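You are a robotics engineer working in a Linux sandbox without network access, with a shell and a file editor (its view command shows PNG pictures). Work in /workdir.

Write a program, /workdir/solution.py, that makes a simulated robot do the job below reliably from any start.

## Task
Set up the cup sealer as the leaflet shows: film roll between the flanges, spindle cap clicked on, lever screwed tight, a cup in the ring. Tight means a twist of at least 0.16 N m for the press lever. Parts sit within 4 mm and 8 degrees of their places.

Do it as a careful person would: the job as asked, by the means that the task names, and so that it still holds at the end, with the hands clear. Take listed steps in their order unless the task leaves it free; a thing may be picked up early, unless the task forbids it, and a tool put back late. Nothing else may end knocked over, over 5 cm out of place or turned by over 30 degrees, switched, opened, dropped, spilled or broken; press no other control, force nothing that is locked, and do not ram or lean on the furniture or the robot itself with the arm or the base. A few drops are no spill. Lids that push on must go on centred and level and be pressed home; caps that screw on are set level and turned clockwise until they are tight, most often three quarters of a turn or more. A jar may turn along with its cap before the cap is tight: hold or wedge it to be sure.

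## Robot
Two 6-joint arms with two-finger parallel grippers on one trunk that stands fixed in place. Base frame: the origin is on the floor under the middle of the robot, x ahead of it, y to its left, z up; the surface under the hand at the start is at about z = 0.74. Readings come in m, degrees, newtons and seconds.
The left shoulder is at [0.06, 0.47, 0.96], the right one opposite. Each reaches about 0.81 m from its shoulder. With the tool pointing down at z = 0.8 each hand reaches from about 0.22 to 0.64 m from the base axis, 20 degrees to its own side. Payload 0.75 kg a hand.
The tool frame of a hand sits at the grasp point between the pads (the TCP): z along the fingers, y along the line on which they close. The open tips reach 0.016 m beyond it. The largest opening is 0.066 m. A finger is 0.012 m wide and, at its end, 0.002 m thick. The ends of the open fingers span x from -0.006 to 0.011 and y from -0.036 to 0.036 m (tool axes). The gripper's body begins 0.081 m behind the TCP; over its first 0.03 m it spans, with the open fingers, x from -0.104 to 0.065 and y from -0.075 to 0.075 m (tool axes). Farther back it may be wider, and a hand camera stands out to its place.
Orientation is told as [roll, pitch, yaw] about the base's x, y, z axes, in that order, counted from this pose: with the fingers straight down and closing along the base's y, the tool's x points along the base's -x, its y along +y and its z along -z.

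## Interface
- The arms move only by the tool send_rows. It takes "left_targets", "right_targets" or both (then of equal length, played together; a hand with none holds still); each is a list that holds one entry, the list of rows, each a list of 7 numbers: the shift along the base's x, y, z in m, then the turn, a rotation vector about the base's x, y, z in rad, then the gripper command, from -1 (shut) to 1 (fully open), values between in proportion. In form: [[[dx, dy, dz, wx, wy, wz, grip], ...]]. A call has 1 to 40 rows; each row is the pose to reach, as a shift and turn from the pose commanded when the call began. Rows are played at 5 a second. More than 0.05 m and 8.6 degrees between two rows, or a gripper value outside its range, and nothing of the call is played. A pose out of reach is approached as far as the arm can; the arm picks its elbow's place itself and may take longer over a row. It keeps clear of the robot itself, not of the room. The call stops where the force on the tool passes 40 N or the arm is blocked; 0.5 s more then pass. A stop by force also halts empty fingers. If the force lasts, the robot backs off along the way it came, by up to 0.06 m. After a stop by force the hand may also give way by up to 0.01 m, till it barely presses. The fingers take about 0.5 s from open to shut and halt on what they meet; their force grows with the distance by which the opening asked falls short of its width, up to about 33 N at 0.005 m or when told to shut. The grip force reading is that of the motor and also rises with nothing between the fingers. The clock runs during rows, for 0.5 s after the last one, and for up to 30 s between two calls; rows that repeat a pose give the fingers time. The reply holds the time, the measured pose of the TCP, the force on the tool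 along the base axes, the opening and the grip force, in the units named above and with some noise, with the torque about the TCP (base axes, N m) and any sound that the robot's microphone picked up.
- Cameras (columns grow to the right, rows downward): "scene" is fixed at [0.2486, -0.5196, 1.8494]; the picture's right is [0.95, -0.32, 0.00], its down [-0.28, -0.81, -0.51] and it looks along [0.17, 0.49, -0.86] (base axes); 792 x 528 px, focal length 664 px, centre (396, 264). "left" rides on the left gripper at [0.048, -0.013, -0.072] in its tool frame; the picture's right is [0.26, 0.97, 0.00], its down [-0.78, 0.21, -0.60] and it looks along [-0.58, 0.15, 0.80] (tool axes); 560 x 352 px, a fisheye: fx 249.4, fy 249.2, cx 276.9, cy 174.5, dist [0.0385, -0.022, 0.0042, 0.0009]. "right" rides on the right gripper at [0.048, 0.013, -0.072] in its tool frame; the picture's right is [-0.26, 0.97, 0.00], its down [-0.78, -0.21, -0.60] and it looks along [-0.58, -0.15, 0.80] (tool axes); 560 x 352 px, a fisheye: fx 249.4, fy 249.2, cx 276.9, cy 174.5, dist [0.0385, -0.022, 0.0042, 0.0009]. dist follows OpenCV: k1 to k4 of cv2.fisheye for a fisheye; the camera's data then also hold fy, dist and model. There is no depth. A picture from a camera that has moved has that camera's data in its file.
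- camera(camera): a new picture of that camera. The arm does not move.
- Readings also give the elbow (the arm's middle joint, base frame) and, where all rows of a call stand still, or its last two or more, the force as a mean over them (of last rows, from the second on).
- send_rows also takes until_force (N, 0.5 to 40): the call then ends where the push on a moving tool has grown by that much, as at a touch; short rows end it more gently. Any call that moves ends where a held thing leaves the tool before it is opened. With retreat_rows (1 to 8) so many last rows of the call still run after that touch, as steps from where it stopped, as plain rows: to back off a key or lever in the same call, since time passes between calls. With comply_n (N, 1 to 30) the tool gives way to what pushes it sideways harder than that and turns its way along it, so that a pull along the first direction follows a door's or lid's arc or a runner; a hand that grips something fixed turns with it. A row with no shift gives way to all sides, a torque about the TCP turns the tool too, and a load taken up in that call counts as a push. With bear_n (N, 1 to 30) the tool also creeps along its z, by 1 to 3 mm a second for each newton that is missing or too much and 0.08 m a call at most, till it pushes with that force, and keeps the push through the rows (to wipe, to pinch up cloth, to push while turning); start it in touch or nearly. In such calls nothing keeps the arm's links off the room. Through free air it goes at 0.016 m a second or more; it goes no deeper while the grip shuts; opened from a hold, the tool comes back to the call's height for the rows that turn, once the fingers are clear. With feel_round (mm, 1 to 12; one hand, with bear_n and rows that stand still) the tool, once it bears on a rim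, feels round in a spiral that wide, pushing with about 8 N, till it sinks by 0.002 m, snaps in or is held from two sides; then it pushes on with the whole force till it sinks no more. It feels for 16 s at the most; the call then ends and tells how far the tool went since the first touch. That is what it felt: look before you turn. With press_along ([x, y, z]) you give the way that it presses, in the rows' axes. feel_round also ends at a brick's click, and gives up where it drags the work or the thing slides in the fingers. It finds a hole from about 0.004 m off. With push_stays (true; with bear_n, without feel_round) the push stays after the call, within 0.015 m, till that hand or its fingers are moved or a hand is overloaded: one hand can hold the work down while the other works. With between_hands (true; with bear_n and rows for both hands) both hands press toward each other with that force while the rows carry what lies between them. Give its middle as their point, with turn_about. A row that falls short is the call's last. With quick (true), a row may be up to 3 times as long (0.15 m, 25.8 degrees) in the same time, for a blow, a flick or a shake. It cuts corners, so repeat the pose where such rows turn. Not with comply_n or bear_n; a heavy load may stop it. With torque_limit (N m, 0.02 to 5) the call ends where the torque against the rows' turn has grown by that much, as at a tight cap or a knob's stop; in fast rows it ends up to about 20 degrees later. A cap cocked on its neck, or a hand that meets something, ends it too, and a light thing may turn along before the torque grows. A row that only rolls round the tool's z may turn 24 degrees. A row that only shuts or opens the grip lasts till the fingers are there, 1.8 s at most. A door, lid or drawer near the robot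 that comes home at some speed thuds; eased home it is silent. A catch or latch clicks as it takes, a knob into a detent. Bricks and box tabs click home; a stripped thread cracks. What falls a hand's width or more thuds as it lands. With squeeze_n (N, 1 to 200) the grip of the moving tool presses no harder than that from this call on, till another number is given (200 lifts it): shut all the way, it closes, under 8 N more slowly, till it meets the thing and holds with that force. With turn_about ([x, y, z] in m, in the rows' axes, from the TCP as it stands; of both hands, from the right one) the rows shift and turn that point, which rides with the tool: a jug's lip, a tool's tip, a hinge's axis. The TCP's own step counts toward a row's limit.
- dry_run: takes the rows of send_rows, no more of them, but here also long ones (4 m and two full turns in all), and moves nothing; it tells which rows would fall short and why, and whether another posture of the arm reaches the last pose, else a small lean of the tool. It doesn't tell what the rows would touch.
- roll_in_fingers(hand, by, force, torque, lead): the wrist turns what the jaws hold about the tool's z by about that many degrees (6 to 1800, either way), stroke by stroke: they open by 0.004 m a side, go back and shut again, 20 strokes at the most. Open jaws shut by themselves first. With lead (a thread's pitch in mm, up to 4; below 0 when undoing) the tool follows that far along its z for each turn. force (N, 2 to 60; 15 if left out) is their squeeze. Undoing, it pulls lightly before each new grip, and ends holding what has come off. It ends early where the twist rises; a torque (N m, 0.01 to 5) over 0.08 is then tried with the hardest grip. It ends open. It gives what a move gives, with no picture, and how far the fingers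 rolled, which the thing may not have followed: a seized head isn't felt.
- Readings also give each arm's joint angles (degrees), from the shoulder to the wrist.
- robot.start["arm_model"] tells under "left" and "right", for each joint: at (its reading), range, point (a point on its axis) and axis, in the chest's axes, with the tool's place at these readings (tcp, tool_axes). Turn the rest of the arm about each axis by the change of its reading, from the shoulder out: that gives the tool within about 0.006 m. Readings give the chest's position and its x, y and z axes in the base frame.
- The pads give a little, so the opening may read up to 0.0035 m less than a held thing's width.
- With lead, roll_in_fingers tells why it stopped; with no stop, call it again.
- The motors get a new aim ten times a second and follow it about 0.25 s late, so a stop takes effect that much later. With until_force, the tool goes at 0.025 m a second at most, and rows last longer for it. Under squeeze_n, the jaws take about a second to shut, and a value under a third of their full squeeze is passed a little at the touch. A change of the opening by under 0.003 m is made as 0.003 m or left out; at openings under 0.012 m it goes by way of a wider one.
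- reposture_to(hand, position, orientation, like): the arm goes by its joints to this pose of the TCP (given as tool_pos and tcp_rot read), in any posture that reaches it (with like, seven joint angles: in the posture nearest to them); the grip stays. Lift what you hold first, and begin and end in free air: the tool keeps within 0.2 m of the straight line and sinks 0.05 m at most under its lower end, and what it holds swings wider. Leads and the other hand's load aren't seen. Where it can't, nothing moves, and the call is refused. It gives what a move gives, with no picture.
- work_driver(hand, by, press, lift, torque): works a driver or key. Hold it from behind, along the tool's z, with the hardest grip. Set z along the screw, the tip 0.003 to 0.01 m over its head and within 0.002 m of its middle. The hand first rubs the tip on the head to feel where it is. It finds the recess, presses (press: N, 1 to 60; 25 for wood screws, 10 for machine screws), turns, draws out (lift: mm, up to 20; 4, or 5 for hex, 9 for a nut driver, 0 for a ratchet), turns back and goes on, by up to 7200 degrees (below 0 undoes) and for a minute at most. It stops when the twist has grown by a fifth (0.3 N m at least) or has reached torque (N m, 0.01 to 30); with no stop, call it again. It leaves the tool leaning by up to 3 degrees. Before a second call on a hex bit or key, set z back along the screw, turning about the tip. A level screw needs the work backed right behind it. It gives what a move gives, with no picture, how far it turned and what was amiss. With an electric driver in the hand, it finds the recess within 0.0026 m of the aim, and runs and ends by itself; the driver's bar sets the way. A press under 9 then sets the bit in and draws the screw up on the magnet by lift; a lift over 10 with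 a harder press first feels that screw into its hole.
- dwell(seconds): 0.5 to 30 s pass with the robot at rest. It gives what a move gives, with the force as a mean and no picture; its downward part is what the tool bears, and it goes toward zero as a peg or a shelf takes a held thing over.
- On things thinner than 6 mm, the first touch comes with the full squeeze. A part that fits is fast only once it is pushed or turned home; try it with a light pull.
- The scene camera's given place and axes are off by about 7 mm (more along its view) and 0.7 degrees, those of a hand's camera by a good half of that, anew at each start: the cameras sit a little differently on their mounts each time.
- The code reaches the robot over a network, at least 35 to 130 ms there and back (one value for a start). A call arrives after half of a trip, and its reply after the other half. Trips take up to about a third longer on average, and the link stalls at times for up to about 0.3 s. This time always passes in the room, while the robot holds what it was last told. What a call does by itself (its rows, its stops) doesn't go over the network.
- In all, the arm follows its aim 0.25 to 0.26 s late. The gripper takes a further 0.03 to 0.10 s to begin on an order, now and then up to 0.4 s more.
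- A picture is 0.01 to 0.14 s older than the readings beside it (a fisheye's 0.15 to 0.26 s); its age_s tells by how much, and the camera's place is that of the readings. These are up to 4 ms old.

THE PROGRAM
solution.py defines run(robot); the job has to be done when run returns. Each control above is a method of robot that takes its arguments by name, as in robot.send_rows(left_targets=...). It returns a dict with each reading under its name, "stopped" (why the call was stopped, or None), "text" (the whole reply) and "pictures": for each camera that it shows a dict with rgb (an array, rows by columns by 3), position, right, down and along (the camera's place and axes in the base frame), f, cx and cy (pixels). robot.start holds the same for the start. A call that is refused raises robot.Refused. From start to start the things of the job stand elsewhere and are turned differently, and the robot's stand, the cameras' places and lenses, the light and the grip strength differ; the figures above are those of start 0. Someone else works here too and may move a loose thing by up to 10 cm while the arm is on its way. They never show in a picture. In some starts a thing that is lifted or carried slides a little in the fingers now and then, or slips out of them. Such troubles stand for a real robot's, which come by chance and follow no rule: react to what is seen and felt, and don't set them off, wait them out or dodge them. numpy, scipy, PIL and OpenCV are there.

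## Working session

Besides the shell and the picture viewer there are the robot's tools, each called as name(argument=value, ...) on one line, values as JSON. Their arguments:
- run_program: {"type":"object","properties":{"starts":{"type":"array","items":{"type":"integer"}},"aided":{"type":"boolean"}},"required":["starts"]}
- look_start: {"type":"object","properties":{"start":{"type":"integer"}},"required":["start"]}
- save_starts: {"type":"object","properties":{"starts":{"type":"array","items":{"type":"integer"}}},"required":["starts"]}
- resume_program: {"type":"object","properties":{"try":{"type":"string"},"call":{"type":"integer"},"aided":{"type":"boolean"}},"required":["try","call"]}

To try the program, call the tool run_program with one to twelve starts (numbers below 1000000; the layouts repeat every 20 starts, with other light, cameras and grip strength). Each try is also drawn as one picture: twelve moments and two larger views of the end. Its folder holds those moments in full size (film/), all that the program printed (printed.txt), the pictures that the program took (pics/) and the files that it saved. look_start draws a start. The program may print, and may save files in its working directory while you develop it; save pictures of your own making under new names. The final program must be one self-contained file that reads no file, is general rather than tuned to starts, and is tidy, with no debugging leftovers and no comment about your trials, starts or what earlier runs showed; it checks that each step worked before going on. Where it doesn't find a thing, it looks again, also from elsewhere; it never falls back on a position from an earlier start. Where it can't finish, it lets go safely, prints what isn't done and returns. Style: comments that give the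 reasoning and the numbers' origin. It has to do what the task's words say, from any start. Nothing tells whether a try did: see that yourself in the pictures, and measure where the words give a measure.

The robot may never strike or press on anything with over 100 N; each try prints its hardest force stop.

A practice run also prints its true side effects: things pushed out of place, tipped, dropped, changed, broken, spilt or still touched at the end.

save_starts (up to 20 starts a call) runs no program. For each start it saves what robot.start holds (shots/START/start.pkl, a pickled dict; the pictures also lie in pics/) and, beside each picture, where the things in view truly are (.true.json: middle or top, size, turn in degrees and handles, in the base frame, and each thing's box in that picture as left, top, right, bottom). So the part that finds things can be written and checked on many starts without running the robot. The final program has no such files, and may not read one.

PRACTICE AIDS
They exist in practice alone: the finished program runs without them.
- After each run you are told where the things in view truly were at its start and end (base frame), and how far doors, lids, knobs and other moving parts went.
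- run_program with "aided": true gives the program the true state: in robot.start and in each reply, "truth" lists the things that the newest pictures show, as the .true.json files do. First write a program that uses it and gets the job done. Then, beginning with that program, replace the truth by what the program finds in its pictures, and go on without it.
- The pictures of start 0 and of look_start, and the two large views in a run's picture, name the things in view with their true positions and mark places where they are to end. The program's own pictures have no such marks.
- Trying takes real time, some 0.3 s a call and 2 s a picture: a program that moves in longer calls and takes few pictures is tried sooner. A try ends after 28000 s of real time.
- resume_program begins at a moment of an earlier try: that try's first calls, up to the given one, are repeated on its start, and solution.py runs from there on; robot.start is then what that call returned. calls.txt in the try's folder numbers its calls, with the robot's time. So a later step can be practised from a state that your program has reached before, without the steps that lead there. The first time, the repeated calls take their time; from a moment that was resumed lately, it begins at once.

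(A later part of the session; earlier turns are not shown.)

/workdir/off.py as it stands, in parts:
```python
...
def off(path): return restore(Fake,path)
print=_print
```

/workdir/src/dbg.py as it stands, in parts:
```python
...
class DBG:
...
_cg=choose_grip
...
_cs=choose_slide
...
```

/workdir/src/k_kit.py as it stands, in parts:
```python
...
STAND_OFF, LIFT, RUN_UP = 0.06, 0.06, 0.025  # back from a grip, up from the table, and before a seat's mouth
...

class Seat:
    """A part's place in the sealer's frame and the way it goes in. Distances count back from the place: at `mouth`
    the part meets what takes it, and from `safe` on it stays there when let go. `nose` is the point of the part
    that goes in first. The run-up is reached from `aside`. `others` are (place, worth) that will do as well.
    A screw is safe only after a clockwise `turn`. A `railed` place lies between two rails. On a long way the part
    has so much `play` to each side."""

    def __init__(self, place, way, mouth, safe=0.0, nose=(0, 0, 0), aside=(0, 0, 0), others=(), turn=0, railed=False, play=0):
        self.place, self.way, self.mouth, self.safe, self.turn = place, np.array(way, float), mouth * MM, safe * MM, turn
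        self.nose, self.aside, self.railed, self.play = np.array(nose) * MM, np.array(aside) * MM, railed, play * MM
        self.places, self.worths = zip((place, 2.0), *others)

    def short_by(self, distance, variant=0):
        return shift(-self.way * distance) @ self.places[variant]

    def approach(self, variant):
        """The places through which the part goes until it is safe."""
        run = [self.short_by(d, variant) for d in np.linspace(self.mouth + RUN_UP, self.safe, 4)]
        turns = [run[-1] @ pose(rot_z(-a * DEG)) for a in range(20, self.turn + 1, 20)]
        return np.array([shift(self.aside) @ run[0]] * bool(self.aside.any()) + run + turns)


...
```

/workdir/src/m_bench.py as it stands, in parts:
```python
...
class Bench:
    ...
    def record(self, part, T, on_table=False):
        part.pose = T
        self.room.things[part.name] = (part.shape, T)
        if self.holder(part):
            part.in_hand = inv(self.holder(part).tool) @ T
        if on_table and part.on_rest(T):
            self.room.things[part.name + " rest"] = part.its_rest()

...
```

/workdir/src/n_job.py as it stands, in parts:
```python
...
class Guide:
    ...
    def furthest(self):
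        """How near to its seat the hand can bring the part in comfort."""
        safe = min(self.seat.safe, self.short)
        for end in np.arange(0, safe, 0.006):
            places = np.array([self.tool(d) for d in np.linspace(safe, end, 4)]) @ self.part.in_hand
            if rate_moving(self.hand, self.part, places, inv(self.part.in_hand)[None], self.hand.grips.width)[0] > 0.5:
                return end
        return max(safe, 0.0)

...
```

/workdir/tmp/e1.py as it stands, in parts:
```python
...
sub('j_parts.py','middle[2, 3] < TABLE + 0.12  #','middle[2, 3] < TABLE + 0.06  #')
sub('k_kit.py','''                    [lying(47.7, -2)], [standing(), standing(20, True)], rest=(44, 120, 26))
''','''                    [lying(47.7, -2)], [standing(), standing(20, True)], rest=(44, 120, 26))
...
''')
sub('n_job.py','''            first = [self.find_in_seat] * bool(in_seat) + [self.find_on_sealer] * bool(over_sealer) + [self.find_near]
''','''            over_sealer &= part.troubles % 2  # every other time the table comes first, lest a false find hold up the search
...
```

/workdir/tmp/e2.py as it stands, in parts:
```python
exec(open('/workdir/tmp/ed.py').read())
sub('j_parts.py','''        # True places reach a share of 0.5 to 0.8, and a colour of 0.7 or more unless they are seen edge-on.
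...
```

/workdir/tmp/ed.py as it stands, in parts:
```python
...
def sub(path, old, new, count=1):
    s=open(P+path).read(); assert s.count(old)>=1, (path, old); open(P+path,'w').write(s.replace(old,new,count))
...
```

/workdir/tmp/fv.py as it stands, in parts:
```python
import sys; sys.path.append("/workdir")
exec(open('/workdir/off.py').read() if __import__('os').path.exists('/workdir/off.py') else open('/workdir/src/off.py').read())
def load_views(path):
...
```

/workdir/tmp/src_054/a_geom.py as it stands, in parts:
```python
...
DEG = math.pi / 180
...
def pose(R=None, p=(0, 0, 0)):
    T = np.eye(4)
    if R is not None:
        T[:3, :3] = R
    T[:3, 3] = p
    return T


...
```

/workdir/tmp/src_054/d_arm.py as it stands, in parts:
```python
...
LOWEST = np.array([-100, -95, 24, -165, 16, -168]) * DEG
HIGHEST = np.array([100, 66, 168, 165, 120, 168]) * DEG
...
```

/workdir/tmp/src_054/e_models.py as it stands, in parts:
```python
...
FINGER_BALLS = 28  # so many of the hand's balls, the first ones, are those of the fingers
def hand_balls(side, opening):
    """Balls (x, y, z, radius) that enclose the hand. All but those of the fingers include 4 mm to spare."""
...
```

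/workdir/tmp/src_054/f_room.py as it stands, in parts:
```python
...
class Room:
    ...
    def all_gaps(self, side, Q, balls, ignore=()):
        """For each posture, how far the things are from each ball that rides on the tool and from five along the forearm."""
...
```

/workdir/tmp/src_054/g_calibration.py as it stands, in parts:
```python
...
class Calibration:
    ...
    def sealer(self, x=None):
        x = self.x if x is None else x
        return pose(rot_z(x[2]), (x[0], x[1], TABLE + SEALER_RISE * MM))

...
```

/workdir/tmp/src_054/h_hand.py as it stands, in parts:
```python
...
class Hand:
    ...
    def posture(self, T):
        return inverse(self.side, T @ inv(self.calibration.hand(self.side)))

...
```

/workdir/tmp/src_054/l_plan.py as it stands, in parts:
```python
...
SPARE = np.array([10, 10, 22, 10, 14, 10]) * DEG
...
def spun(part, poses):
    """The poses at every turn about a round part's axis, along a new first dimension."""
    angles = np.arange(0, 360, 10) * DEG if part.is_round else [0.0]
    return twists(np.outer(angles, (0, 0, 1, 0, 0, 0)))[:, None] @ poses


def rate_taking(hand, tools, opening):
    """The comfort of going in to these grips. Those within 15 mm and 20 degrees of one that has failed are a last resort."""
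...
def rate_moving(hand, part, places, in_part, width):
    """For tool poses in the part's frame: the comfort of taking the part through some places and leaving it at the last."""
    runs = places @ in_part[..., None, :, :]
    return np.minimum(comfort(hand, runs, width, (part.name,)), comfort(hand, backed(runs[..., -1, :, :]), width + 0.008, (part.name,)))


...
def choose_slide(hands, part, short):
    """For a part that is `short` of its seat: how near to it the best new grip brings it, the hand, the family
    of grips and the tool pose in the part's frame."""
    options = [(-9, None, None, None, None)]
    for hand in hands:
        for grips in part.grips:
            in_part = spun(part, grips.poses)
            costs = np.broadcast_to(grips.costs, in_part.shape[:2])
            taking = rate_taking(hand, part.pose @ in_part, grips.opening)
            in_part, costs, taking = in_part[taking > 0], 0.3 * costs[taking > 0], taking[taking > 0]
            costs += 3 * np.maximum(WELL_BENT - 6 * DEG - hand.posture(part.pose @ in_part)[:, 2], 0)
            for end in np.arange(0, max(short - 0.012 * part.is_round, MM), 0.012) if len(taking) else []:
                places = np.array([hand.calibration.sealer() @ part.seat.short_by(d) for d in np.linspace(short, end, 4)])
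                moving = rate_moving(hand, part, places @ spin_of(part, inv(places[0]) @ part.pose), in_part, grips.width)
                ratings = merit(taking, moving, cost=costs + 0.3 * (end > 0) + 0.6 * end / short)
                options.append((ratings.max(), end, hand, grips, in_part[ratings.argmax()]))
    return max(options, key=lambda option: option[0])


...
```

```bash
cd /workdir && cat src/h_hand.py
```

```text
# ---------------------------------------------------------------- moving a hand

OPEN, FULL_SQUEEZE = 0.066, 200
STIFFNESS = np.array([135, 50, 230, 40, 60, 20])  # N m per rad: the motors' torque against how far they lag
PARK = {side: inverse(side, pose(DOWN, (0.28, SHOULDER[side][1], 1.15))) for side in SENSE}


class Stopped(Trouble):
    """The robot ended a move by itself."""


class Friction:
    """How far each joint's command must lead for the joint to move: a sag, plus a dead band in the way it goes.

    Per joint, a Kalman filter learns (sag, sag per N m of gravity, dead band) from where each move ends."""

    def __init__(self):
        self.x = np.array([[0, 0, 0, 0, 0, 0], [0, -0.13, -0.1, -0.25, -0.13, -0.04],
                           [0.16, 0.9, 0.42, 0.15, 0.28, 0.2]]).T * DEG
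        doubt = np.array([[0.1, 0.3, 0.2, 0.15, 0.15, 0.15], [0.001, 0.04, 0.05, 0.2, 0.2, 0.2],
                          [0.05, 0.15, 0.1, 0.06, 0.08, 0.08]]).T * DEG
        self.P, self.bounds = doubt[:, :, None] ** 2 * np.eye(3), (self.x - 6 * doubt, self.x + 6 * doubt)

    def lead(self, moment, way):
        return self.x[:, 0] + self.x[:, 1] * moment + self.x[:, 2] * way

    def doubt(self, angles):
        self.P[:, 0, 0] += np.square(angles)

    def learn(self, moment, way, lead):
        miss = lead - self.lead(moment, way)
        for j in np.flatnonzero(np.abs(way) > 0.99):
            h = np.array([1, moment[j], way[j]])
            # Friction differs by about 0.1 degrees from move to move; a miss far beyond that is more likely a touch.
            total = h @ self.P[j] @ h + (0.1 * DEG) ** 2
            total *= max(1.0, abs(miss[j]) / (3 * math.sqrt(total)))
            gain = self.P[j] @ h / total
            self.x[j] += gain * miss[j]
            self.P[j] -= np.outer(gain, gain) * total
        self.x = np.clip(self.x, *self.bounds)


class Hand:
    """One arm. Poses are the true ones of the fingers; postures are true joint angles unless named as read."""

    def __init__(self, robot, side, room, calibration):
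        self.robot, self.side, self.room, self.calibration = robot, side, room, calibration
        self.friction = Friction()
        self.grip, self.squeeze = OPEN, FULL_SQUEEZE  # the opening asked for, and the limit on its force
        self.held = self.grips = None  # the part in the fingers, and the family of the grip last taken
        self.command = None  # the pose last commanded, to which rows are relative
        self.adrift = False  # a stop leaves that pose known only roughly
        self.missed = []  # the tool poses of grips that have failed
        self.clicked = self.jarred = False  # whether a click was heard, and whether a thud or a stop has come
        self.other = None
        self.note(robot.start)
        self.mount, self.wood = fit_mount(side, View(robot.start["pictures"][side]), self.opening), None

    # -- readings

    def call(self, control, **arguments):
        try:
            reply = getattr(self.robot, control)(**arguments)
        except self.robot.Refused as refusal:
            raise Trouble("the robot refused a move: %s" % refusal) from None
        self.other.note(reply)
        self.note(reply)
        self.clicked |= any(sound in str(reply.get("heard")) for sound in ("snap", "click"))
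        self.jarred |= "thud" in str(reply.get("heard")) or bool(reply.get("stopped"))

    def note(self, reply):
        side = self.side
        self.reply = reply
        self.opening = reply[side + "_opening"]
        self.force = np.array(reply[side + "_ft_force"], float)
        turn = Rotation.from_euler("xyz", reply[side + "_tcp_rot"], degrees=True).as_matrix() @ DOWN
        self.read = np.radians(reply[side + "_joint angles"])[[0, 1, 3, 4, 5, 6]]
        self._sharpen(pose(turn, reply[side + "_tool_pos"]), 0.05 * DEG, 0.035 * DEG)
        self.announce()

    def announce(self):
        """Tell the room where this arm and its load are."""
        tool, (shoulder, _, elbow, wrist, _, _), _ = chain(self.side, self.q)
        own = {self.side + " hand": (hand_shape(self.opening), tool),
               self.side + " forearm": (LIMB, frame(wrist - elbow, EY, elbow)),
               self.side + " upper arm": (LIMB, frame(elbow - shoulder, EY, shoulder))}
        if self.held is not None:
            self.held.pose = self.tool @ self.held.in_hand
            own[self.held.name] = (self.held.shape, self.held.pose)
        self.room.things.update(own)
        self.room.own[self.side] = tuple(own)

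    def _sharpen(self, T, turn_doubt, joint_doubt):
        """Joint angles come rounded to 0.1 degrees, or 1 mm at the hand; a read pose gives them more finely."""
        F = forward(self.side, self.read)
        weights = 1 / np.array([turn_doubt] * 3 + [0.1 * MM] * 3)
        J = jacobian(self.side, self.read, F[:3, 3]) * weights[:, None]
        miss = np.r_[rot_vector(T[:3, :3] @ F[:3, :3].T), T[:3, 3] - F[:3, 3]] * weights
        self.read = self.read + np.linalg.solve(J.T @ J + np.eye(6) / joint_doubt ** 2, J.T @ miss)

    @property
    def q(self):
        return self.read + self.calibration.errors(self.side, self.read)

    @property
    def tool(self):
        return self.calibration.tool(self.side, self.read)

    def parked(self):
        return effort(self.q - PARK[self.side]) < 0.08

    def at_width(self):
        """Whether the fingers stand at the width that they should meet; the pads give by up to 3.5 mm."""
        width = self.grips.width
        return max(width - 0.0045, 0.2 * width) < self.opening < width + 0.004

    def holds(self):
        return self.held is not None and self.at_width()

    def posture(self, T):
        return inverse(self.side, T @ inv(self.calibration.hand(self.side)))

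    def balls(self):
        if self.held is None:
            return hand_balls(self.side, max(self.opening, self.grip))
        own = self.held.shape.balls
        return np.r_[hand_balls(self.side, self.opening), np.c_[apply(self.held.in_hand, own[:, :3]), own[:, 3]]]

    def look(self):
        """A picture that knows what is in its way, and has its true pose from the sealer in it."""
        view = View(self.robot.camera(camera=self.side)["pictures"][self.side])
        self._sharpen(view.given @ inv(MOUNT[self.side]), 0.02 * DEG, 0.1 * DEG)
        view.usable &= ~finger_mask(view, self.mount, self.opening)
        view.blockers = {name: thing for name, thing in self.room.things.items() if not name.startswith(self.side)}
        view.wood, view.read = self.wood, {hand.side: hand.read for hand in (self, self.other)}
        self.calibration.learn(self.side, self.read, self.mount, view)
        view.blockers["sealer"] = self.room.things["sealer"] = (SEALER, self.calibration.sealer())
        return view

    # -- motion

    def reposture(self, q):
        """Go by the robot's own joint move, which also makes the commanded pose known."""
        T = forward(self.side, q)
        angles = Rotation.from_matrix(T[:3, :3] @ DOWN).as_euler("xyz", degrees=True)
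        self.call("reposture_to", hand=self.side, position=T[:3, 3].tolist(), orientation=angles.tolist(),
                  like=np.insert(np.degrees(q), 2, 0).tolist())
        self.command = T

    def send(self, commands, **options):
        """Play commanded postures as rows, with more rows put in where a step is near the limit of 0.05 m or 8.6 degrees."""
        poses, last = [], self.command
        for T in forward_many(self.side, np.array(commands))[0]:
            distance, angle = apart(last, T)
            count = int(max(distance / 0.047, angle / (8 * DEG))) + 1
            poses += [between(last, T, (k + 1) / count) for k in range(count)]
            last = T
        for first in range(0, len(poses), 40):
            batch = poses[first:first + 40]
            rows = [[*(T[:3, 3] - self.command[:3, 3]).tolist(), *rot_vector(T[:3, :3] @ self.command[:3, :3].T).tolist(),
                     min(1.0, self.grip / OPEN * 2 - 1)] for T in batch]
            self.call("send_rows", **{self.side + "_targets": [rows]}, **options)
            self.command = batch[-1]
            if self.reply["stopped"]:
                # The robot now holds the arm where it is, so its command lies above it by the sag.
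                self.command, self.adrift = forward(self.side, self.aim(self.read)), True
                self.friction.doubt(0.3 * DEG)
                raise Stopped("the %s arm was stopped: %s" % (self.side, self.reply["stopped"]))

    def strain(self, q, push=(0, 0, 0)):
        """How far the joints give under the held part's weight and under a push with the tool."""
        tool = forward(self.side, q)
        torque = jacobian(self.side, q, tool[:3, 3])[3:].T @ push
        if self.held is not None:
            torque += jacobian(self.side, q, apply(tool @ self.held.in_hand, self.held.centre))[5] * self.held.weight
        return np.clip(torque / STIFFNESS, -0.1, 0.1)  # a longer lead gives no more torque, and reads as being blocked

    def aim(self, q, way=0.0, push=(0, 0, 0)):
        """The command that takes the joints, going this way, to a read posture."""
        return q + self.friction.lead(moments(self.side, q), way) + self.strain(q, push)

    def follow(self, path, push=None, ease=True):
        """Follow postures, one a row, leading each joint by its friction; with ease the lead is then taken back.

        A push, even one of zero, says that the hand may touch something; it builds up over the first rows."""
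        path = np.array(path) - [self.calibration.errors(self.side, q) for q in path]
        # Under 0.01 degrees a row, a joint's creep inside its dead band keeps up with less than the full lead.
        ways = np.clip(np.diff(np.r_[[self.read if push is None else path[0]], path], axis=0) / (0.01 * DEG), -1, 1)
        forces = np.zeros((len(path), 3)) + (0 if push is None else push)
        commands = [self.aim(path[k], ways[k], forces[k] * min(1.0, (k + 1) / 4)) for k in range(len(path))]
        self.friction.doubt(0.02 * DEG + 0.15 * DEG * min(1.0, effort(path[-1] - self.read) / 0.3))
        self.send(commands + [self.aim(path[-1], way, forces[-1]) for way in (ways[-1], ways[-1], 0)] * ease)
        if push is None:
            self.friction.learn(moments(self.side, path[-1]), ways[-1], commands[-1] - self.strain(path[-1]) - self.read)
            # Friction doesn't explain so wide a miss; the robot may have cut the command short to keep clear of itself.
            self.adrift |= effort(path[-1] - self.read) > 0.015

    def travel(self, goal, haste=1.0, narrow=True):
        """Go to a posture by a path that keeps clear of everything known; the narrower the path, the slower."""
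        if self.adrift:
            self.adrift = False
            self.reposture(self.aim(self.read))
            self.friction.doubt(0.3 * DEG)
        for margin, speed in ((0.025, 0.16), (0.02, 0.13), (0.014, 0.08), (0.008, 0.04))[:4 if narrow else 1]:
            corners = self.room.route(self.side, self.q, goal, self.balls(), margin)
            if corners is not None:
                break
        else:
            raise NoPath("no free path for the %s arm" % self.side)
        try:
            self.follow([a + (b - a) * share for a, b in zip(corners, corners[1:])
                         for share in eased(max(effort(b - a), 0.35 * np.abs(b - a).max()) / (speed * haste))])
        except Stopped:
            # Stretched out, the arm stops for its own friction; anywhere else it has met something or lost its load.
            if self.read[2] > WELL_BENT + 10 * DEG or haste < 0.3 or (self.held is not None and not self.holds()):
                raise
            self.travel(goal, haste / 2)

    def park(self):
        """Go and wait over the hand's own side of the table. At the start both hands are above all that stands on it."""
        if self.command is None:
            self.reposture(PARK[self.side])
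        elif not self.parked():
            self.travel(PARK[self.side])

    def trace(self, poses, push=None, ease=True):
        path = self.posture(np.array(poses))
        if slack(path).min() < -6 * DEG:
            raise Trouble("a straight move of the %s hand leaves its reach" % self.side)
        self.follow(path, push, ease)

    def line(self, T, speed=0.06, start=None, push=None):
        """Go to a pose in a straight line, from where the hand is or from start."""
        start = self.tool if start is None else start
        distance, angle = apart(start, T)
        shares = eased(max(distance, 0.15 * angle) / speed)
        self.trace([between(start, T, share) for share in (shares if push is None else np.r_[0, shares])], push)

    def wiggle(self, T, point, way, radius, force):
        """Press a point of the tool frame along a way while it circles about where pose T has it and rocks about the way."""
        side = frame(way, np.roll(way, 1))[:3, :3]
        angles = np.arange(33) * 2 * math.pi / 10
        sizes = radius * np.minimum(1, np.minimum(angles, angles[::-1]) / 3)
        self.trace([shift(size * side @ (math.cos(a), math.sin(a), 0)) @ turned(T, way * 4 * size * math.sin(0.62 * a), apply(T, point))
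                    for a, size in zip(angles, sizes)], force * way)

    def press(self, T, way, force):
        """Press hard at a pose. The push circles about its way, as a steady one sticks. Up and down the arm gives by 7 mm
        for each newton, so a fingertip, which may slide, circles with hardly more than the joints' friction."""
        angles, sway = np.arange(15) * math.pi / 3, 2.0 if self.held is None else 0.18 * force
        sizes = sway * np.r_[np.ones(13), 0.5, 0]
        pushes = np.c_[sizes * np.cos(angles), sizes * np.sin(angles), np.full(15, force)]
        self.trace([T] * 15, pushes @ frame(way, np.roll(way, 1))[:3, :3].T, ease=False)

    def settle(self, T, point=(0, 0, 0), tolerance=1.0 * MM, along=None, tries=6):
        """Bring a point of the tool frame to where pose T has it, by the readings; errors along a given axis count little.

        A joint lands about 0.1 degrees off its aim, so the last millimetre is left to as few joints as will do."""
        goal = apply(T, point)
        weights = np.eye(6) * ([0.03] * 3 + [1] * 3)  # a degree weighs like half a millimetre
        if along is not None:
            weights[3:, 3:] -= 0.8 * np.outer(along, along)
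        for attempt in range(tries + 1):
            tool, q = self.tool, self.q
            miss = weights @ np.r_[rot_vector(T[:3, :3] @ tool[:3, :3].T), goal - apply(tool, point)]
            if attempt and norm(miss) > 0.01:
                raise Trouble("something holds the %s hand back" % self.side)
            if norm(miss) < tolerance or attempt == tries:
                return
            J = weights @ jacobian(self.side, q, apply(tool, point))
            options = []
            for use in grid(*[(False, True)] * 6)[1:]:
                step = np.zeros(6)
                step[use] = np.linalg.solve(J[:, use].T @ J[:, use] + 1e-5 * np.eye(use.sum()), J[:, use].T @ miss)
                options.append((norm(miss - J @ step) ** 2 + np.square(J[:, use] * 0.09 * DEG).sum(), step))
            step = min(options, key=lambda option: option[0])[1]
            self.follow([q + step * share for share in eased(effort(step) / 0.03)])

    def set_grip(self, opening, rows=3):
        """Move the fingers only, with the arm's command in the middle of its dead bands, so that it pushes nowhere."""
        self.grip = opening
        self.send([self.aim(self.read)] * rows)

    def shut(self, grips):
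        """Close the fingers for a grip of this family; a gentle one takes longer."""
        options = {"squeeze_n": grips.squeeze} if grips.squeeze != self.squeeze else {}
        self.grip, self.grips, self.squeeze = 0.0, grips, grips.squeeze
        self.send([self.aim(self.read)] * (6 if grips.squeeze == FULL_SQUEEZE else 15), **options)

    def swing(self, T, centre, angles, push=None, ease=True):
        """Turn pose T about an upright line, clockwise from the first of two angles to the second."""
        first, last = angles
        shares = np.r_[0, eased(abs(last - first) / (40 * DEG))]
        self.trace([turned(T, -EZ * (first + (last - first) * share), centre) for share in shares], push, ease)

    def torque(self, centre):
        """What the motors give, joints' friction and all, to turn the hand clockwise about an upright line."""
        poses = np.array([turned(self.tool, -EZ * a, centre) for a in (-0.01, 0.01)])
        rates = np.diff(self.posture(poses), axis=0)[0] / 0.02
        wrench = np.r_[self.reply[self.side + "_wrist_torque"], self.force]
        return -wrench @ jacobian(self.side, self.read, forward(self.side, self.read)[:3, 3]) @ rates


def eased(seconds):
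    """The shares of a move, one for each row of 0.2 s, starting and ending gently."""
    count = max(1, math.ceil(seconds / 0.2))
    speeds = np.minimum(np.minimum(np.arange(count + min(count - 1, 2)), np.arange(count + min(count - 1, 2))[::-1]) + 1, 3)
    return np.cumsum(speeds) / speeds.sum()


def viewpoints(hand, target, ways, distances, costs=0.0):
    """Postures from which the hand's camera looks at a point, which then shows just beyond the open fingertips.

    The best come first: by the cost given for each way, by how near they look from and by how far the arm must go."""
    rolls = twists(np.outer(np.arange(0, 360, 15) * DEG, (0, 0, 1, 0, 0, 0)))
    centring = pose(rot(swing(unit((0, -0.15, 1)), EZ))) @ inv(hand.mount)
    eyes = np.array([[frame(way, np.array([0.3, 1, 0.1]), target - unit(way) * d) for d in distances] for way in ways])
    Q = hand.posture(eyes[:, :, None] @ rolls @ centring)
    costs = (np.reshape(costs, (-1, 1, 1)) + 2 * np.array(distances)[:, None] + 0.5 * effort(Q - hand.q) + 0.1 * np.abs(Q[..., 3])
             + 3 * np.maximum(WELL_BENT - Q[..., 2], 0))
    reached = slack(Q) > 3 * DEG
    Q = Q[reached][np.argsort(costs[reached])[:600]]
    return Q[hand.room.gaps(hand.side, Q, hand_balls(hand.side, OPEN)) > 0.03] if len(Q) else Q
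```

```bash
cd /workdir && cat off.py && cat src/dbg.py && cat sm.sh lg.sh && ls && ls runs 2>/dev/null | tail -5
```

```text
# offline restore of a snapshot: b=off('017*/cap')
import os; os.environ['OMP_NUM_THREADS']=os.environ['OPENBLAS_NUM_THREADS']='1'
exec(open('/workdir/dev.py').read())
os.makedirs('/workdir/tmp/o',exist_ok=True); os.chdir('/workdir/tmp/o'); exec(open('/workdir/src/dbg.py').read()); os.chdir('/workdir')
class Fake: start=None; Refused=Exception
def off(path): return restore(Fake,path)
print=_print

# ---- development hooks
import pickle, traceback, time, resource
WALL={}; T0=time.time()
def usage(): return 'wall %.0f cpu %.0f rss %.0f MB '%(time.time()-T0,time.process_time(),resource.getrusage(0).ru_maxrss/1024)+' '.join('%s %.0f'%kv for kv in WALL.items())
from PIL import Image, ImageDraw
np.set_printoptions(precision=1, suppress=True, linewidth=200)
class DBG:
    c=0
    def skip(): DBG.c+=1; return DBG.c%3!=1
    n=0; robot=None; t=0; bench=None; log=open('log.txt','w')
def say(*a): print('%6.1f'%DBG.t,*a,file=DBG.log,flush=True)
def dump(fit,label):
    ims=[]
    for o,sure in fit.found:
        v=o.view; im=cv2.resize(v.rgb,None,fx=1.5,fy=1.5,interpolation=cv2.INTER_CUBIC).copy()
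        for p,s in zip(o.pixels,sure):
            q=(p+.5)*1.5-.5; cv2.circle(im,(int(q[0]*16),int(q[1]*16)),11,(0,255,0) if s>.5 else (255,0,255),-1,cv2.LINE_AA,4)
        f=getattr(v,'fit',None)
        if f is not None and f is not fit:
            for o2,sure2 in f.found:
                for p in o2.pixels:
                    q=(p+.5)*1.5-.5; cv2.circle(im,(int(q[0]*16),int(q[1]*16)),8,(0,200,255),-1,cv2.LINE_AA,4)
        ims.append(im[::-1,::-1])
    if ims:
        DBG.n+=1; I=Image.fromarray(np.concatenate(ims,axis=1)); ImageDraw.Draw(I).text((3,3),'%d %s'%(DBG.n,label),fill=(255,255,0)); I.save('f%03d.jpg'%DBG.n,quality=88)
    return DBG.n
_track=track; DBG.on=False
def track(views,shape,*a,**k):
    f=_track(views,shape,*a,**k)
    if DBG.on and shape is not SEALER:
        import sys
        fr=sys._getframe(1); fr=fr.f_back if fr.f_code.co_name.startswith('<') else fr; who=fr.f_code.co_name+'<'+fr.f_back.f_code.co_name
        if 'find' not in who and 'adopt' not in who and not (who.startswith('check_hold') and k.get('x',1) and DBG.skip()): say('  fit f%03d'%dump(f,who),who,'share %.2f agree %.2f (%s) z'%(f.share,f.agreement,' '.join('%.2f/%.0f'%(a/max(b,1),b) for a,b in zip(f.supports,f.sizes))),f.x,'sealer',' '.join('-' if getattr(v,'fit',None) is None else '%.2f/%.0f'%(v.fit.share,v.fit.support) for v in views))
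    return f
_note=Hand.note
def note(self,r):
    _note(self,r); DBG.t=r['time']
    extra=[l for l in r['text'].split('\n') if l and not l.startswith(('time','left','right','chest','stops so far'))]
    if extra and DBG.on and self.side=='left': say('  TEXT',' | '.join(extra)[:300])
Hand.note=note
def wrapm(cls,name,after):
    f=getattr(cls,name)
    def g(self,*a,**k):
        r=f(self,*a,**k)
        if DBG.on: after(self,r,*a,**k)
        return r
    setattr(cls,name,g)
def err(h,T): return (h.tool[:3,3]-T[:3,3])*1000
wrapm(Hand,'line',lambda h,r,T,*a,**k: say('  line',h.side[0],'err',err(h,T),'F',h.force,'q',(h.q/DEG).round()))
wrapm(Hand,'settle',lambda h,r,T,*a,**k: say('  settle',err(h,T)))
wrapm(Hand,'wiggle',lambda h,r,T,p,w,rad,F: say('  wiggle',rad,F,err(h,T),'F',h.force))
wrapm(Hand,'travel',lambda h,r,q,*a,**k: say('  travel',h.side[0],(q/DEG).round(),'err',(h.q-q)/DEG))
wrapm(Hand,'set_grip',lambda h,r,*a,**k: say('  grip %.1f force %.1f'%(h.opening*1000,h.reply[h.side+'_finger_force'])))
wrapm(Guide,'enter',lambda g,r: say(' enter',r,'depth %.1f'%((g.seat.mouth-g.short)*1000)))
wrapm(Guide,'slide',lambda g,r,end,*a: say(' slide to %.1f: short %.1f'%(end*1000,g.short*1000)))
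_cg=choose_grip
def choose_grip(hands,part,seat):
    r=_cg(hands,part,seat)
    if r[1] and __import__('sys')._getframe(1).f_code.co_name=='pick': say('choose',part.name,'%.2f'%r[0],r[1].side,part.grips.index(r[2]),'p',r[3][:3,3]*1000,'z',r[3][:3,2])
    return r
_cho=choose_handover
def choose_handover(giver,seat):
    r=_cho(giver,seat)
    if r[2]: say('handover',giver.held.name,'%.2f'%r[0],'from',giver.side,'at',r[1][:3,3]*1000,r[1][:3,2],'family',giver.held.grips.index(r[2]),'p',r[3][:3,3]*1000,'z',r[3][:3,2])
    return r
_cs=choose_slide
def choose_slide(hands,part,short):
    r=_cs(hands,part,short)
    if r[2]: say('slide',part.name,'%.2f'%r[0],'to %.0f'%(r[1]*1000),r[2].side,part.grips.index(r[3]),'p',r[4][:3,3]*1000,'z',r[4][:3,2])
    return r

class Counter:
    def __init__(s,r,n=0): s.r=r; s.n=n; s.start=r.start; s.Refused=r.Refused
    def __getattr__(s,k):
        f=getattr(s.r,k)
        def g(**a):
            s.n+=1; t=time.time(); r=f(**a); WALL[k]=WALL.get(k,0)+time.time()-t; return r
        return g
def snap(b,name):
    H={h.side:dict(mount=h.mount,wood=h.wood,command=h.command,grip=h.grip,held=h.held and h.held.name,fr=vars(h.friction),missed=h.missed,reply={k:v for k,v in h.reply.items() if k!='pictures'}) for h in b.hands}
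    st=dict(n=b.robot.n,cal=vars(b.calibration),H=H,parts={p.name:(p.pose,p.in_hand) for p in b.parts+[b.block]},more={p.name:(p.origin,p.fastened) for p in b.parts},things={k:(vars(s),T) for k,(s,T) in b.room.things.items()})
    pickle.dump(st,open('%s.pkl'%name.replace(' ','_'),'wb')); say('SNAP',name,'call',b.robot.n,usage())
def restore(robot,path):
    import glob
    st=pickle.load(open(glob.glob('/workdir/runs/'+path+'.pkl')[0],'rb'))
    b=Job.__new__(Job); b.robot=Counter(robot,st['n']); b.robot.start=dict(st['H']['left']['reply'],pictures=pickle.load(open('/workdir/shots/0/start.pkl','rb'))['pictures']); b.room=Room(); b.calibration=Calibration(); vars(b.calibration).update(st['cal'])
    b.parts,b.block=make_parts(),make_block(); P={p.name:p for p in b.parts+[b.block]}
    for k,(pose_,ih) in st['parts'].items(): P[k].pose,P[k].in_hand=pose_,ih
    for k,(o,f) in st.get('more',{}).items(): P[k].origin,P[k].fastened=o,f
    for k,(v,T) in st['things'].items():
        s=Shape.__new__(Shape); vars(s).update(v); b.room.things[k]=({'sealer':SEALER,'leaflet':LEAFLET,'furniture':FURNITURE}.get(k) or (P[k].shape if k in P else s),T)
    b.hands=[Hand(b.robot,side,b.room,b.calibration) for side in ('right','left')]
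    for h,o in (b.hands,b.hands[::-1]):
        d=st['H'][h.side]; h.other=o; h.mount,h.wood,h.command,h.grip=d['mount'],d['wood'],d['command'],d['grip']; h.held=P.get(d['held']); vars(h.friction).update(d["fr"]); h.missed=d.get("missed",[]); h.announce()
    DBG.on=True; b.P=P; b.whim=0
    return b
def fresh(robot):
    b=Job(Counter(robot)); b.survey(); DBG.on=True; snap(b,'survey'); b.P={p.name:p for p in b.parts}; return b
wrapm(Poke,'__init__',lambda k,r,h,part,short: say('poke',part.name,h.side,'merit %.2f rating %.2f short %.0f end %.0f'%(k.merit,k.rating,short*1000,k.end*1000),k.path[0][:3,2],k.path[-1][:3,2]))

wrapm(Job,'measure',lambda b,r,h,p,*a: say('MEASURE',p.name,'short %.1f aside %.1f tilt %.1f'%tuple(np.array(b.miss(p))/(MM,MM,DEG))))
wrapm(Hand,'torque',lambda h,r,c: say('  torque %.2f'%r))
wrapm(Guide,'catch_thread',lambda g,r: say(' thread caught',r,'short %.1f'%(g.short*1000)))
_cst=choose_stroke
def choose_stroke(hands,part):
    r=_cst(hands,part); say('stroke %.0f'%(r[0]/DEG),r[1].side,'p',r[2][:3,3]*1000,'z',r[2][:3,2]); return r
_print=print
def print(*a,**k):
    if "file" in k: _print(*a,**k)
    if 'file' not in k: say('PRINT',*a, '|', '<'.join(f.name for f in traceback.extract_tb(__import__('sys').exc_info()[2])[::-1]))
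_install=Job.install
def install(b,p):
    DBG.on=True; snap(b,p.name); say('=====',p.name); _install(b,p)
Job.install=install
_init=Bench.__init__
Bench.__init__=lambda b,robot: _init(b,robot if isinstance(robot,Counter) else Counter(robot))
def rest_from(b,names):
    try:
        for n in names: b.install(b.P[n])
        snap(b,'end')
    except Trouble as t: print('FAILED',t)
    b.clear_away()

wrapm(Room,'route',lambda room,r,side,a,b,balls,m: m<0.024 and say('  ROUTE margin',m,r and len(r)))
wrapm(Guide,'tuck',lambda g,r,s: say(' tuck',err(g.hand,g.tool(s))))

_ch=Job.check_hold
def check_hold(b,hand,views):
    if len(views)>1:
        DBG.k=getattr(DBG,'k',0)+1
        vs=[dict(vars(v),source=None,maps={},colours=None,usable=np.packbits(v.usable),rgb=cv2.imencode('.png',v.rgb)[1],blockers={k:(vars(s),T) for k,(s,T) in v.blockers.items()},fit=None,
                 move=hand.tool@inv(b.calibration.tool(hand.side,v.read[hand.side]))) for v in views]
    before=hand.held.in_hand; r=_ch(b,hand,views)
    d=hand.held.in_hand@inv(before); say('  HOLD',r,'turn',rot_vector(d[:3,:3])/DEG,'shift',d[:3,3]*1000)
    if len(views)>1: pickle.dump(dict(views=vs,tool=hand.tool,before=before,after=hand.held.in_hand,name=hand.held.name),open('hold%02d.pkl'%DBG.k,'wb'))
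    return r
Job.check_hold=check_hold

for _n in ('find_near','find_anywhere','find_in_seat','find_on_sealer'):
    wrapm(Bench,_n,lambda b,r,p,_n=_n: say('FIND',_n,p.name,r,*((p.middle*1000,p.pose[:3,2]*100) if r else ())))
_adopt=Bench.adopt
def adopt(b,part,views,places,*a):
    seen=[]; f0=part.fit; part.fit=lambda *a: (seen.append(f0(*a)),seen[-1])[1]
    r=_adopt(b,part,views,places,*a); del part.fit
    if seen:
        f=max(seen,key=lambda f:f.agreement*(f.support>30)); say('  adopt f%03d'%dump(f,'adopt'),len(seen),'best agree %.2f share %.2f colour %.2f support %.0f'%(f.agreement,f.share,f.colour,f.support),apply(f.pose,part.centre)*1000)
    return r
Bench.adopt=adopt
_find=Finder.find
def find(s,part,others,fallen):
    f=_find(s,part,others,fallen)
    if fallen and f: say('  finder f%03d'%dump(f,'finder'),'share %.2f colour %.2f score %.2f'%(f.share,f.colour,f.score))
    return f
Finder.find=find
wrapm(Hand,'press',lambda h,r,T,way,force: say('  press',force,'err',err(h,T),'F',h.force,'clicked',h.clicked))
_review=Job.review; DBG.force=False
def review(b):
    if DBG.force and any(p.fastened and not p.done for p in b.parts): b.hands[0].jarred=True
    if any(h.jarred for h in b.hands):
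        say('REVIEW'); _review(b); say('REVIEWED left:',len(b.left()),b.left()[0].name)
Job.review=review
#!/bin/bash
# sm.sh 036: incidents of all starts of a run
for d in /workdir/runs/$1_start*; do echo "#### $(basename $d) $(grep -c 'PRINT done' $d/log.txt) done, $(tail -1 $d/log.txt | cut -c1-7) s, narrow routes $(grep -c ROUTE $d/log.txt)"; grep -E "PRINT [^d]|TEXT heard: [^s]|HOLD False|enter False|caught False|Traceback" $d/log.txt | sed 's/the commanded pose is now the measured one//; s/(the readings are from after the stop)//' | cut -c1-${2:-210} | head -${3:-14}; done
#!/bin/bash
# lg.sh 027_start5 [pattern]: key lines of a log
grep -E "${2:-=====|PRINT|MEASURE|choose|slide |enter|poke|stroke|thread|TEXT heard|SNAP end}" /workdir/runs/$1/log.txt | cut -c1-${3:-150}
__pycache__
ba0.py
build.sh
chk.py
data.py
dev.py
f001.jpg
f002.jpg
f003.jpg
f004.jpg
f005.jpg
f006.jpg
f007.jpg
f008.jpg
f009.jpg
f010.jpg
f011.jpg
f012.jpg
f013.jpg
f014.jpg
finger_fit.py
fm.py
kin.py
lg.sh
modelfit.py
mont.py
off.py
partfit.py
pics
plantest.py
prof.py
runs
sealer_fit.py
sealer_fit2.py
shots
sm.sh
solution.py
src
start0
t.py
t2.py
t3.py
tmp
why.py
057_start91
057_start93
057_start94
057_start96
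058_start313
```

```bash
cd /workdir && cp -r src tmp/src_056b && python3 - <<'E'
exec(open('/workdir/tmp/ed.py').read())
sub('k_kit.py','''class Seat:
    """A part's place''','''def stations(first, last):
    """Distances from one to another, so close together that the hand's camera can't pass a fork unnoticed between two."""
    return np.linspace(first, last, max(4, int(abs(first - last) / 0.015) + 2))


class Seat:
    """A part's place''')
sub('k_kit.py','np.linspace(self.mouth + RUN_UP, self.safe, 4)','stations(self.mouth + RUN_UP, self.safe)')
sub('l_plan.py','np.linspace(short, end, 4)','stations(short, end)')
sub('n_job.py','np.linspace(safe, end, 4)','stations(safe, end)')
E
./build.sh; cat dev.py; ls runs/056_start313 | head -50; ./lg.sh 056_start313 | head -30
```

```text
# dev helpers: loads src modules into this namespace
import pickle,json,sys,os,time,glob
for f in ['head']+sorted(os.path.basename(p)[:-3] for p in glob.glob('/workdir/src/[a-z]_*.py')):
    exec(compile(open(f'/workdir/src/{f}.py').read(),f'/workdir/src/{f}.py','exec'))
from PIL import Image, ImageDraw
from mont import mont
np.set_printoptions(precision=4,suppress=True,linewidth=170)
def overlay(view,items,scale=2,crop=None,flip=True,ignore=()):
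    im=cv2.resize(view.rgb,None,fx=scale,fy=scale,interpolation=cv2.INTER_CUBIC).copy()
    cols=[(0,255,0),(255,0,255),(0,255,255),(255,255,0),(255,60,60),(80,120,255)]
    allp=[]
    for i,(shape,M) in enumerate(items):
        o=Outline(view,shape,M,ignore); allp.append(o.pixels)
        for p in o.pixels:
            q=(p+.5)*scale-.5
            cv2.circle(im,(int(q[0]*16),int(q[1]*16)),12,cols[i%6],-1,cv2.LINE_AA,4)
    I=Image.fromarray(im)
    if crop=='auto':
        p=np.concatenate(allp)
        if len(p): c=(p.min(0)+p.max(0))/2; w=max((p.max(0)-p.min(0)).max()/2+12,30); crop=(c[0]-w,c[1]-w,c[0]+w,c[1]+w)
        else: crop=None
    if crop is not None: I=I.crop([int(c*scale) for c in crop])
    return I.rotate(180) if flip and view.dist is not None else I
calls.txt
cap.pkl
cup.pkl
f001.jpg
f002.jpg
f003.jpg
f004.jpg
f005.jpg
f006.jpg
f007.jpg
f008.jpg
f009.jpg
f010.jpg
f011.jpg
f012.jpg
f013.jpg
f014.jpg
f015.jpg
f016.jpg
f017.jpg
f018.jpg
f019.jpg
f020.jpg
f021.jpg
f022.jpg
f023.jpg
f024.jpg
f025.jpg
f026.jpg
f027.jpg
f028.jpg
f029.jpg
f030.jpg
f031.jpg
f032.jpg
f033.jpg
f034.jpg
f035.jpg
f036.jpg
f037.jpg
f038.jpg
f039.jpg
f040.jpg
f041.jpg
f042.jpg
f043.jpg
f044.jpg
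f045.jpg
f046.jpg
f047.jpg
 110.6 ===== inner flange
 110.6 choose inner flange 0.88 right 0 p [-28.3  23.8   2. ] z [ 0.8 -0.6  0. ]
 135.2 choose inner flange 0.88 right 0 p [-37.   0.   2.] z [ 1. -0.  0.]
 201.1  enter True depth 9.4
 213.0  slide to 162.0: short 160.3
 225.5 MEASURE inner flange short 160.4 aside 0.5 tilt 2.5
 225.5 slide inner flange 0.35 to 0 left 0 p [-39.1  -3.9   2. ] z [ 0.9 -0.3  0. ]
 266.0 PRINT inner flange: the left arm was stopped: stopped in row 7 (left hand): the force on the tool passed its limit at 42 N (the readings are fr
 315.8 MEASURE inner flange short 140.2 aside 0.5 tilt 1.1
 315.8 slide inner flange 1.00 to 0 left 0 p [43.2 15.7  2. ] z [-0.9 -0.3  0. ]
 348.4  slide to 0.0: short 0.1
 362.5 MEASURE inner flange short 1.1 aside 0.8 tilt 1.4
 362.5 PRINT done: inner flange | 
 362.5 ===== film roll
 362.5 choose film roll 0.92 right 0 p [ -1.9  -0.3 -15.7] z [0.9 0.2 0.3]
 379.8 choose film roll 0.90 right 0 p [ -1.9  -0.3 -15.7] z [0.9 0.2 0.3]
 447.9  enter True depth 10.6
 452.7  slide to 66.0: short 64.0
 465.1 MEASURE film roll short 65.1 aside 0.7 tilt 0.1
 465.1 slide film roll 0.98 to 0 left 0 p [-1.5 -1.3 15.3] z [ 0.8  0.6 -0.2]
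 495.4  slide to 0.0: short 0.4
 511.5 MEASURE film roll short -0.1 aside 0.6 tilt 0.1
 511.5 PRINT done: film roll | 
 511.5 ===== outer flange
 511.5 choose outer flange 0.99 right 1 p [-5.1  0.9 20.1] z [ 0.6 -0.1 -0.8]
 527.8 choose outer flange 0.99 right 1 p [-5.1  0.9 20.1] z [ 0.6 -0.1 -0.8]
 592.9  enter True depth 8.6
 595.8  slide to 0.0: short 1.0
 614.0 MEASURE outer flange short 1.1 aside 0.9 tilt 0.4
 614.0 PRINT done: outer flange | 
```

```bash
cd /workdir && cat > tmp/cmp_st.py <<'E'
import sys
exec(open('/workdir/off.py').read())
run=sys.argv[1]
new=stations
def old(a,b): return np.linspace(a,b,4)
for name in ['inner flange','film roll','outer flange','cap','roller','winder','pan','ring','cup','lever']:
    b=off(run+'/'+name.replace(' ','_')); DBG.on=False; p=b.P[name]; out=[]
    for stations in (old,new):
        t=time.time(); r=_cg(b.hands,p,p.entry); out.append('%.2f %s %s (%.1fs)'%(r[0],r[1] and r[1].side[0],r[3] is not None and (r[3][:3,2]).round(1),time.time()-t))
    line='%s %-13s %s | %s'%(run[4:],name,*out)
    if out[0].split('(')[0]!=out[1].split('(')[0]: print(line)
    if name in('inner flange','film roll'):
        short={'inner flange':.16,'film roll':.065}[name]; b.record(p,b.calibration.sealer()@p.seat.short_by(short)); out=[]
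        for stations in (old,new):
            t=time.time(); r=_cs(b.hands,p,short); out.append('%.2f to %.0f %s %s (%.1fs)'%(r[0],r[1]*1000,r[2].side[0],r[4][:3,2].round(1),time.time()-t))
        if out[0].split('(')[0]!=out[1].split('(')[0]: print(run[4:],'SLIDE',name,'y %.2f'%b.calibration.sealer()[1,3],*out)
E
nproc; for d in runs/056_start*; do (python3 tmp/cmp_st.py $(basename $d) > tmp/cmp_$(basename $d).txt 2>&1 &) ; done; sleep 150; cat tmp/cmp_056*.txt
```

```text
2
```

```bash
cd /workdir && sleep 200; cat tmp/cmp_056*.txt; pgrep -f cmp_st | wc -l
```

```text
start200 SLIDE inner flange y 0.10 1.11 to 0 l [-0.9 -0.3  0. ] (29.6s) 1.09 to 0 l [-0.9 -0.4  0. ] (35.2s)
start209 SLIDE inner flange y 0.09 0.48 to 0 l [-1.  0.  0.] (14.1s) 0.31 to 0 l [-1.   0.1  0. ] (18.2s)
start310 SLIDE inner flange y 0.10 0.71 to 0 l [-1.  0.  0.] (16.1s) 0.43 to 0 l [-1.   0.1  0. ] (19.2s)
start311 SLIDE inner flange y 0.10 0.55 to 0 l [-1.  0.  0.] (14.5s) 0.47 to 0 l [-1.   0.1  0. ] (18.0s)
start312 SLIDE inner flange y 0.10 0.66 to 0 l [-1.  0.  0.] (15.3s) 0.54 to 0 l [-1.   0.1  0. ] (19.2s)
start313 SLIDE inner flange y 0.10 0.95 to 0 l [-1.  0.  0.] (17.6s) 0.62 to 0 l [-0.9 -0.3  0. ] (21.7s)
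start314 SLIDE inner flange y 0.10 0.35 to 0 l [-1.  0.  0.] (12.8s) 0.23 to 0 l [-1.   0.1  0. ] (15.8s)
start315 SLIDE inner flange y 0.11 0.86 to 0 l [-1.  0.  0.] (16.2s) 0.54 to 0 l [-1.   0.1  0. ] (20.1s)
start316 SLIDE inner flange y 0.10 0.35 to 0 l [-1.  0.  0.] (13.0s) 0.30 to 0 l [-1.  0.  0.] (16.5s)
0
```

```bash
cd /workdir && cat > tmp/cmp2.py <<'E'
import sys
exec(open('/workdir/off.py').read())
for run in sys.argv[1:]:
    b=off(run+'/inner_flange'); DBG.on=False; p=b.P['inner flange']; short=.16
    b.record(p,b.calibration.sealer()@p.seat.short_by(short))
    r=_cs(b.hands,p,short); h=r[2]
    print(run,'%.2f'%r[0],h.side,r[1],r[4][:3,3]*1000, r[4][:3,2])
    print(' taking',rate_taking(h,(p.pose@r[4])[None],r[3].opening))
    for d in np.arange(.16,-.001,-.01):
        T=b.calibration.sealer()@p.seat.short_by(d)@r[4]; q=h.posture(T); balls=hand_balls(h.side,r[3].width)
        g=b.room.all_gaps(h.side,q,balls,(p.name,*(n for n in b.room.things if n.startswith(('left','right')))))[0]
        k=FINGER_BALLS+g[FINGER_BALLS:].argmin()
        print('  %.0f'%(d*1000),'joint %.2f'%(np.minimum(q-LOWEST,HIGHEST-q)/SPARE).min(),'gap %.1f ball %d'%(g[k]*1000,k),'fingers %.1f'%(g[:FINGER_BALLS].min()*1000),(q/DEG).round())
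    # best per end
    for hand in b.hands:
      for gi,grips in enumerate(p.grips):
        in_part=spun(p,grips.poses); taking=rate_taking(hand,p.pose@in_part,grips.opening); ip=in_part[taking>0]; tk=taking[taking>0]
        if not len(tk): continue
        out=[]
        for end in (0,.06,.1,.12,.136,.148):
            places=np.array([b.calibration.sealer()@p.seat.short_by(d) for d in stations(short,end)])
            out.append('%.0f:%.2f'%(end*1000,np.minimum(tk,rate_moving(hand,p,places,ip,grips.width)).max()))
        print(hand.side,gi,*out)
E
python3 tmp/cmp2.py 056_start314 056_start313
```

```text
056_start314 0.23 left 0.0 [19.7 37.1  2. ] [-1.   0.1  0. ]
 taking [0.5]
  160 joint 0.55 gap 18.2 ball 50 fingers 17.7 [ 54.  55.  36. -97.  54.  96.]
  150 joint 0.83 gap 11.3 ball 50 fingers 17.7 [  54.   52.   42. -100.   54.   99.]
  140 joint 1.06 gap 6.5 ball 50 fingers 17.7 [  53.   50.   47. -101.   53.  102.]
  130 joint 1.26 gap 5.3 ball 50 fingers 17.7 [  52.   47.   52. -103.   53.  105.]
  120 joint 1.44 gap 6.4 ball 50 fingers 17.7 [  52.   45.   56. -105.   53.  108.]
  110 joint 1.61 gap 10.9 ball 50 fingers 17.7 [  51.   43.   59. -106.   53.  110.]
  100 joint 1.76 gap 17.8 ball 50 fingers 17.7 [  50.   41.   63. -108.   53.  112.]
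  90 joint 1.90 gap 21.1 ball 49 fingers 17.7 [  50.   40.   66. -109.   53.  114.]
  80 joint 2.04 gap 14.4 ball 49 fingers 17.7 [  49.   38.   69. -110.   52.  116.]
  70 joint 2.16 gap 9.6 ball 49 fingers 17.7 [  48.   36.   72. -112.   52.  118.]
  60 joint 2.28 gap 7.6 ball 49 fingers 17.7 [  47.   35.   74. -113.   52.  119.]
  50 joint 2.40 gap 7.5 ball 49 fingers 17.7 [  47.   33.   77. -114.   52.  121.]
  40 joint 2.51 gap 7.5 ball 49 fingers 17.7 [  46.   32.   79. -116.   51.  123.]
  30 joint 2.51 gap 8.4 ball 49 fingers 17.7 [  45.   31.   81. -117.   51.  124.]
  20 joint 2.49 gap 12.2 ball 49 fingers 17.7 [  44.   30.   84. -118.   51.  126.]
  10 joint 2.47 gap 18.2 ball 49 fingers 11.5 [  43.   28.   86. -119.   51.  127.]
  -0 joint 2.45 gap 20.9 ball 50 fingers 3.4 [  42.   27.   88. -121.   50.  129.]
right 0 0:-0.58 60:-0.58 100:-0.58 120:-0.58 136:-0.58 148:0.11
left 0 0:0.53 60:0.53 100:0.55 120:0.46 136:0.46 148:0.57
left 1 0:0.18 60:0.45 100:0.77 120:0.91 136:0.95 148:0.95
056_start313 0.62 left 0.0 [45.  -4.9  2. ] [-0.9 -0.3  0. ]
 taking [0.7]
  160 joint 0.81 gap 7.0 ball 46 fingers 18.4 [  56.   48.   42.  -66.   58. -104.]
  150 joint 1.04 gap 6.1 ball 46 fingers 18.4 [  55.   45.   47.  -67.   57. -101.]
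  140 joint 1.25 gap 6.1 ball 47 fingers 18.4 [ 55.  43.  52. -68.  55. -99.]
  130 joint 1.44 gap 6.4 ball 47 fingers 18.4 [ 54.  40.  56. -70.  54. -97.]
  120 joint 1.60 gap 9.0 ball 47 fingers 18.4 [ 54.  38.  59. -71.  53. -96.]
  110 joint 1.76 gap 13.9 ball 47 fingers 18.4 [ 53.  36.  63. -72.  52. -94.]
  100 joint 1.91 gap 16.8 ball 46 fingers 18.4 [ 52.  35.  66. -73.  51. -93.]
  90 joint 2.04 gap 16.8 ball 46 fingers 18.4 [ 52.  33.  69. -74.  50. -91.]
  80 joint 2.17 gap 16.8 ball 46 fingers 18.4 [ 51.  31.  72. -75.  49. -90.]
  70 joint 2.26 gap 16.8 ball 46 fingers 18.4 [ 50.  30.  74. -76.  48. -89.]
  60 joint 2.19 gap 16.8 ball 46 fingers 18.4 [ 49.  28.  77. -76.  47. -88.]
  50 joint 2.12 gap 16.8 ball 46 fingers 18.4 [ 49.  27.  79. -77.  46. -87.]
  40 joint 2.05 gap 16.8 ball 46 fingers 18.4 [ 48.  25.  82. -78.  45. -86.]
  30 joint 1.98 gap 16.8 ball 46 fingers 18.4 [ 47.  24.  84. -79.  44. -85.]
  20 joint 1.92 gap 16.8 ball 46 fingers 18.4 [ 46.  22.  86. -80.  43. -84.]
  10 joint 1.85 gap 12.2 ball 46 fingers 18.4 [ 45.  21.  88. -81.  42. -83.]
  -0 joint 1.78 gap 7.9 ball 46 fingers 12.7 [ 44.  20.  90. -82.  41. -82.]
right 0 0:-0.58 60:-0.58 100:-0.58 120:-0.58 136:-0.58 148:0.23
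left 0 0:0.69 60:0.69 100:0.71 120:0.69 136:0.72 148:0.83
left 1 0:0.25 60:0.46 100:0.78 120:1.01 136:1.04 148:1.13
```

```bash
cd /workdir && ./build.sh src/dbg.py
```

```text
(no output)
```

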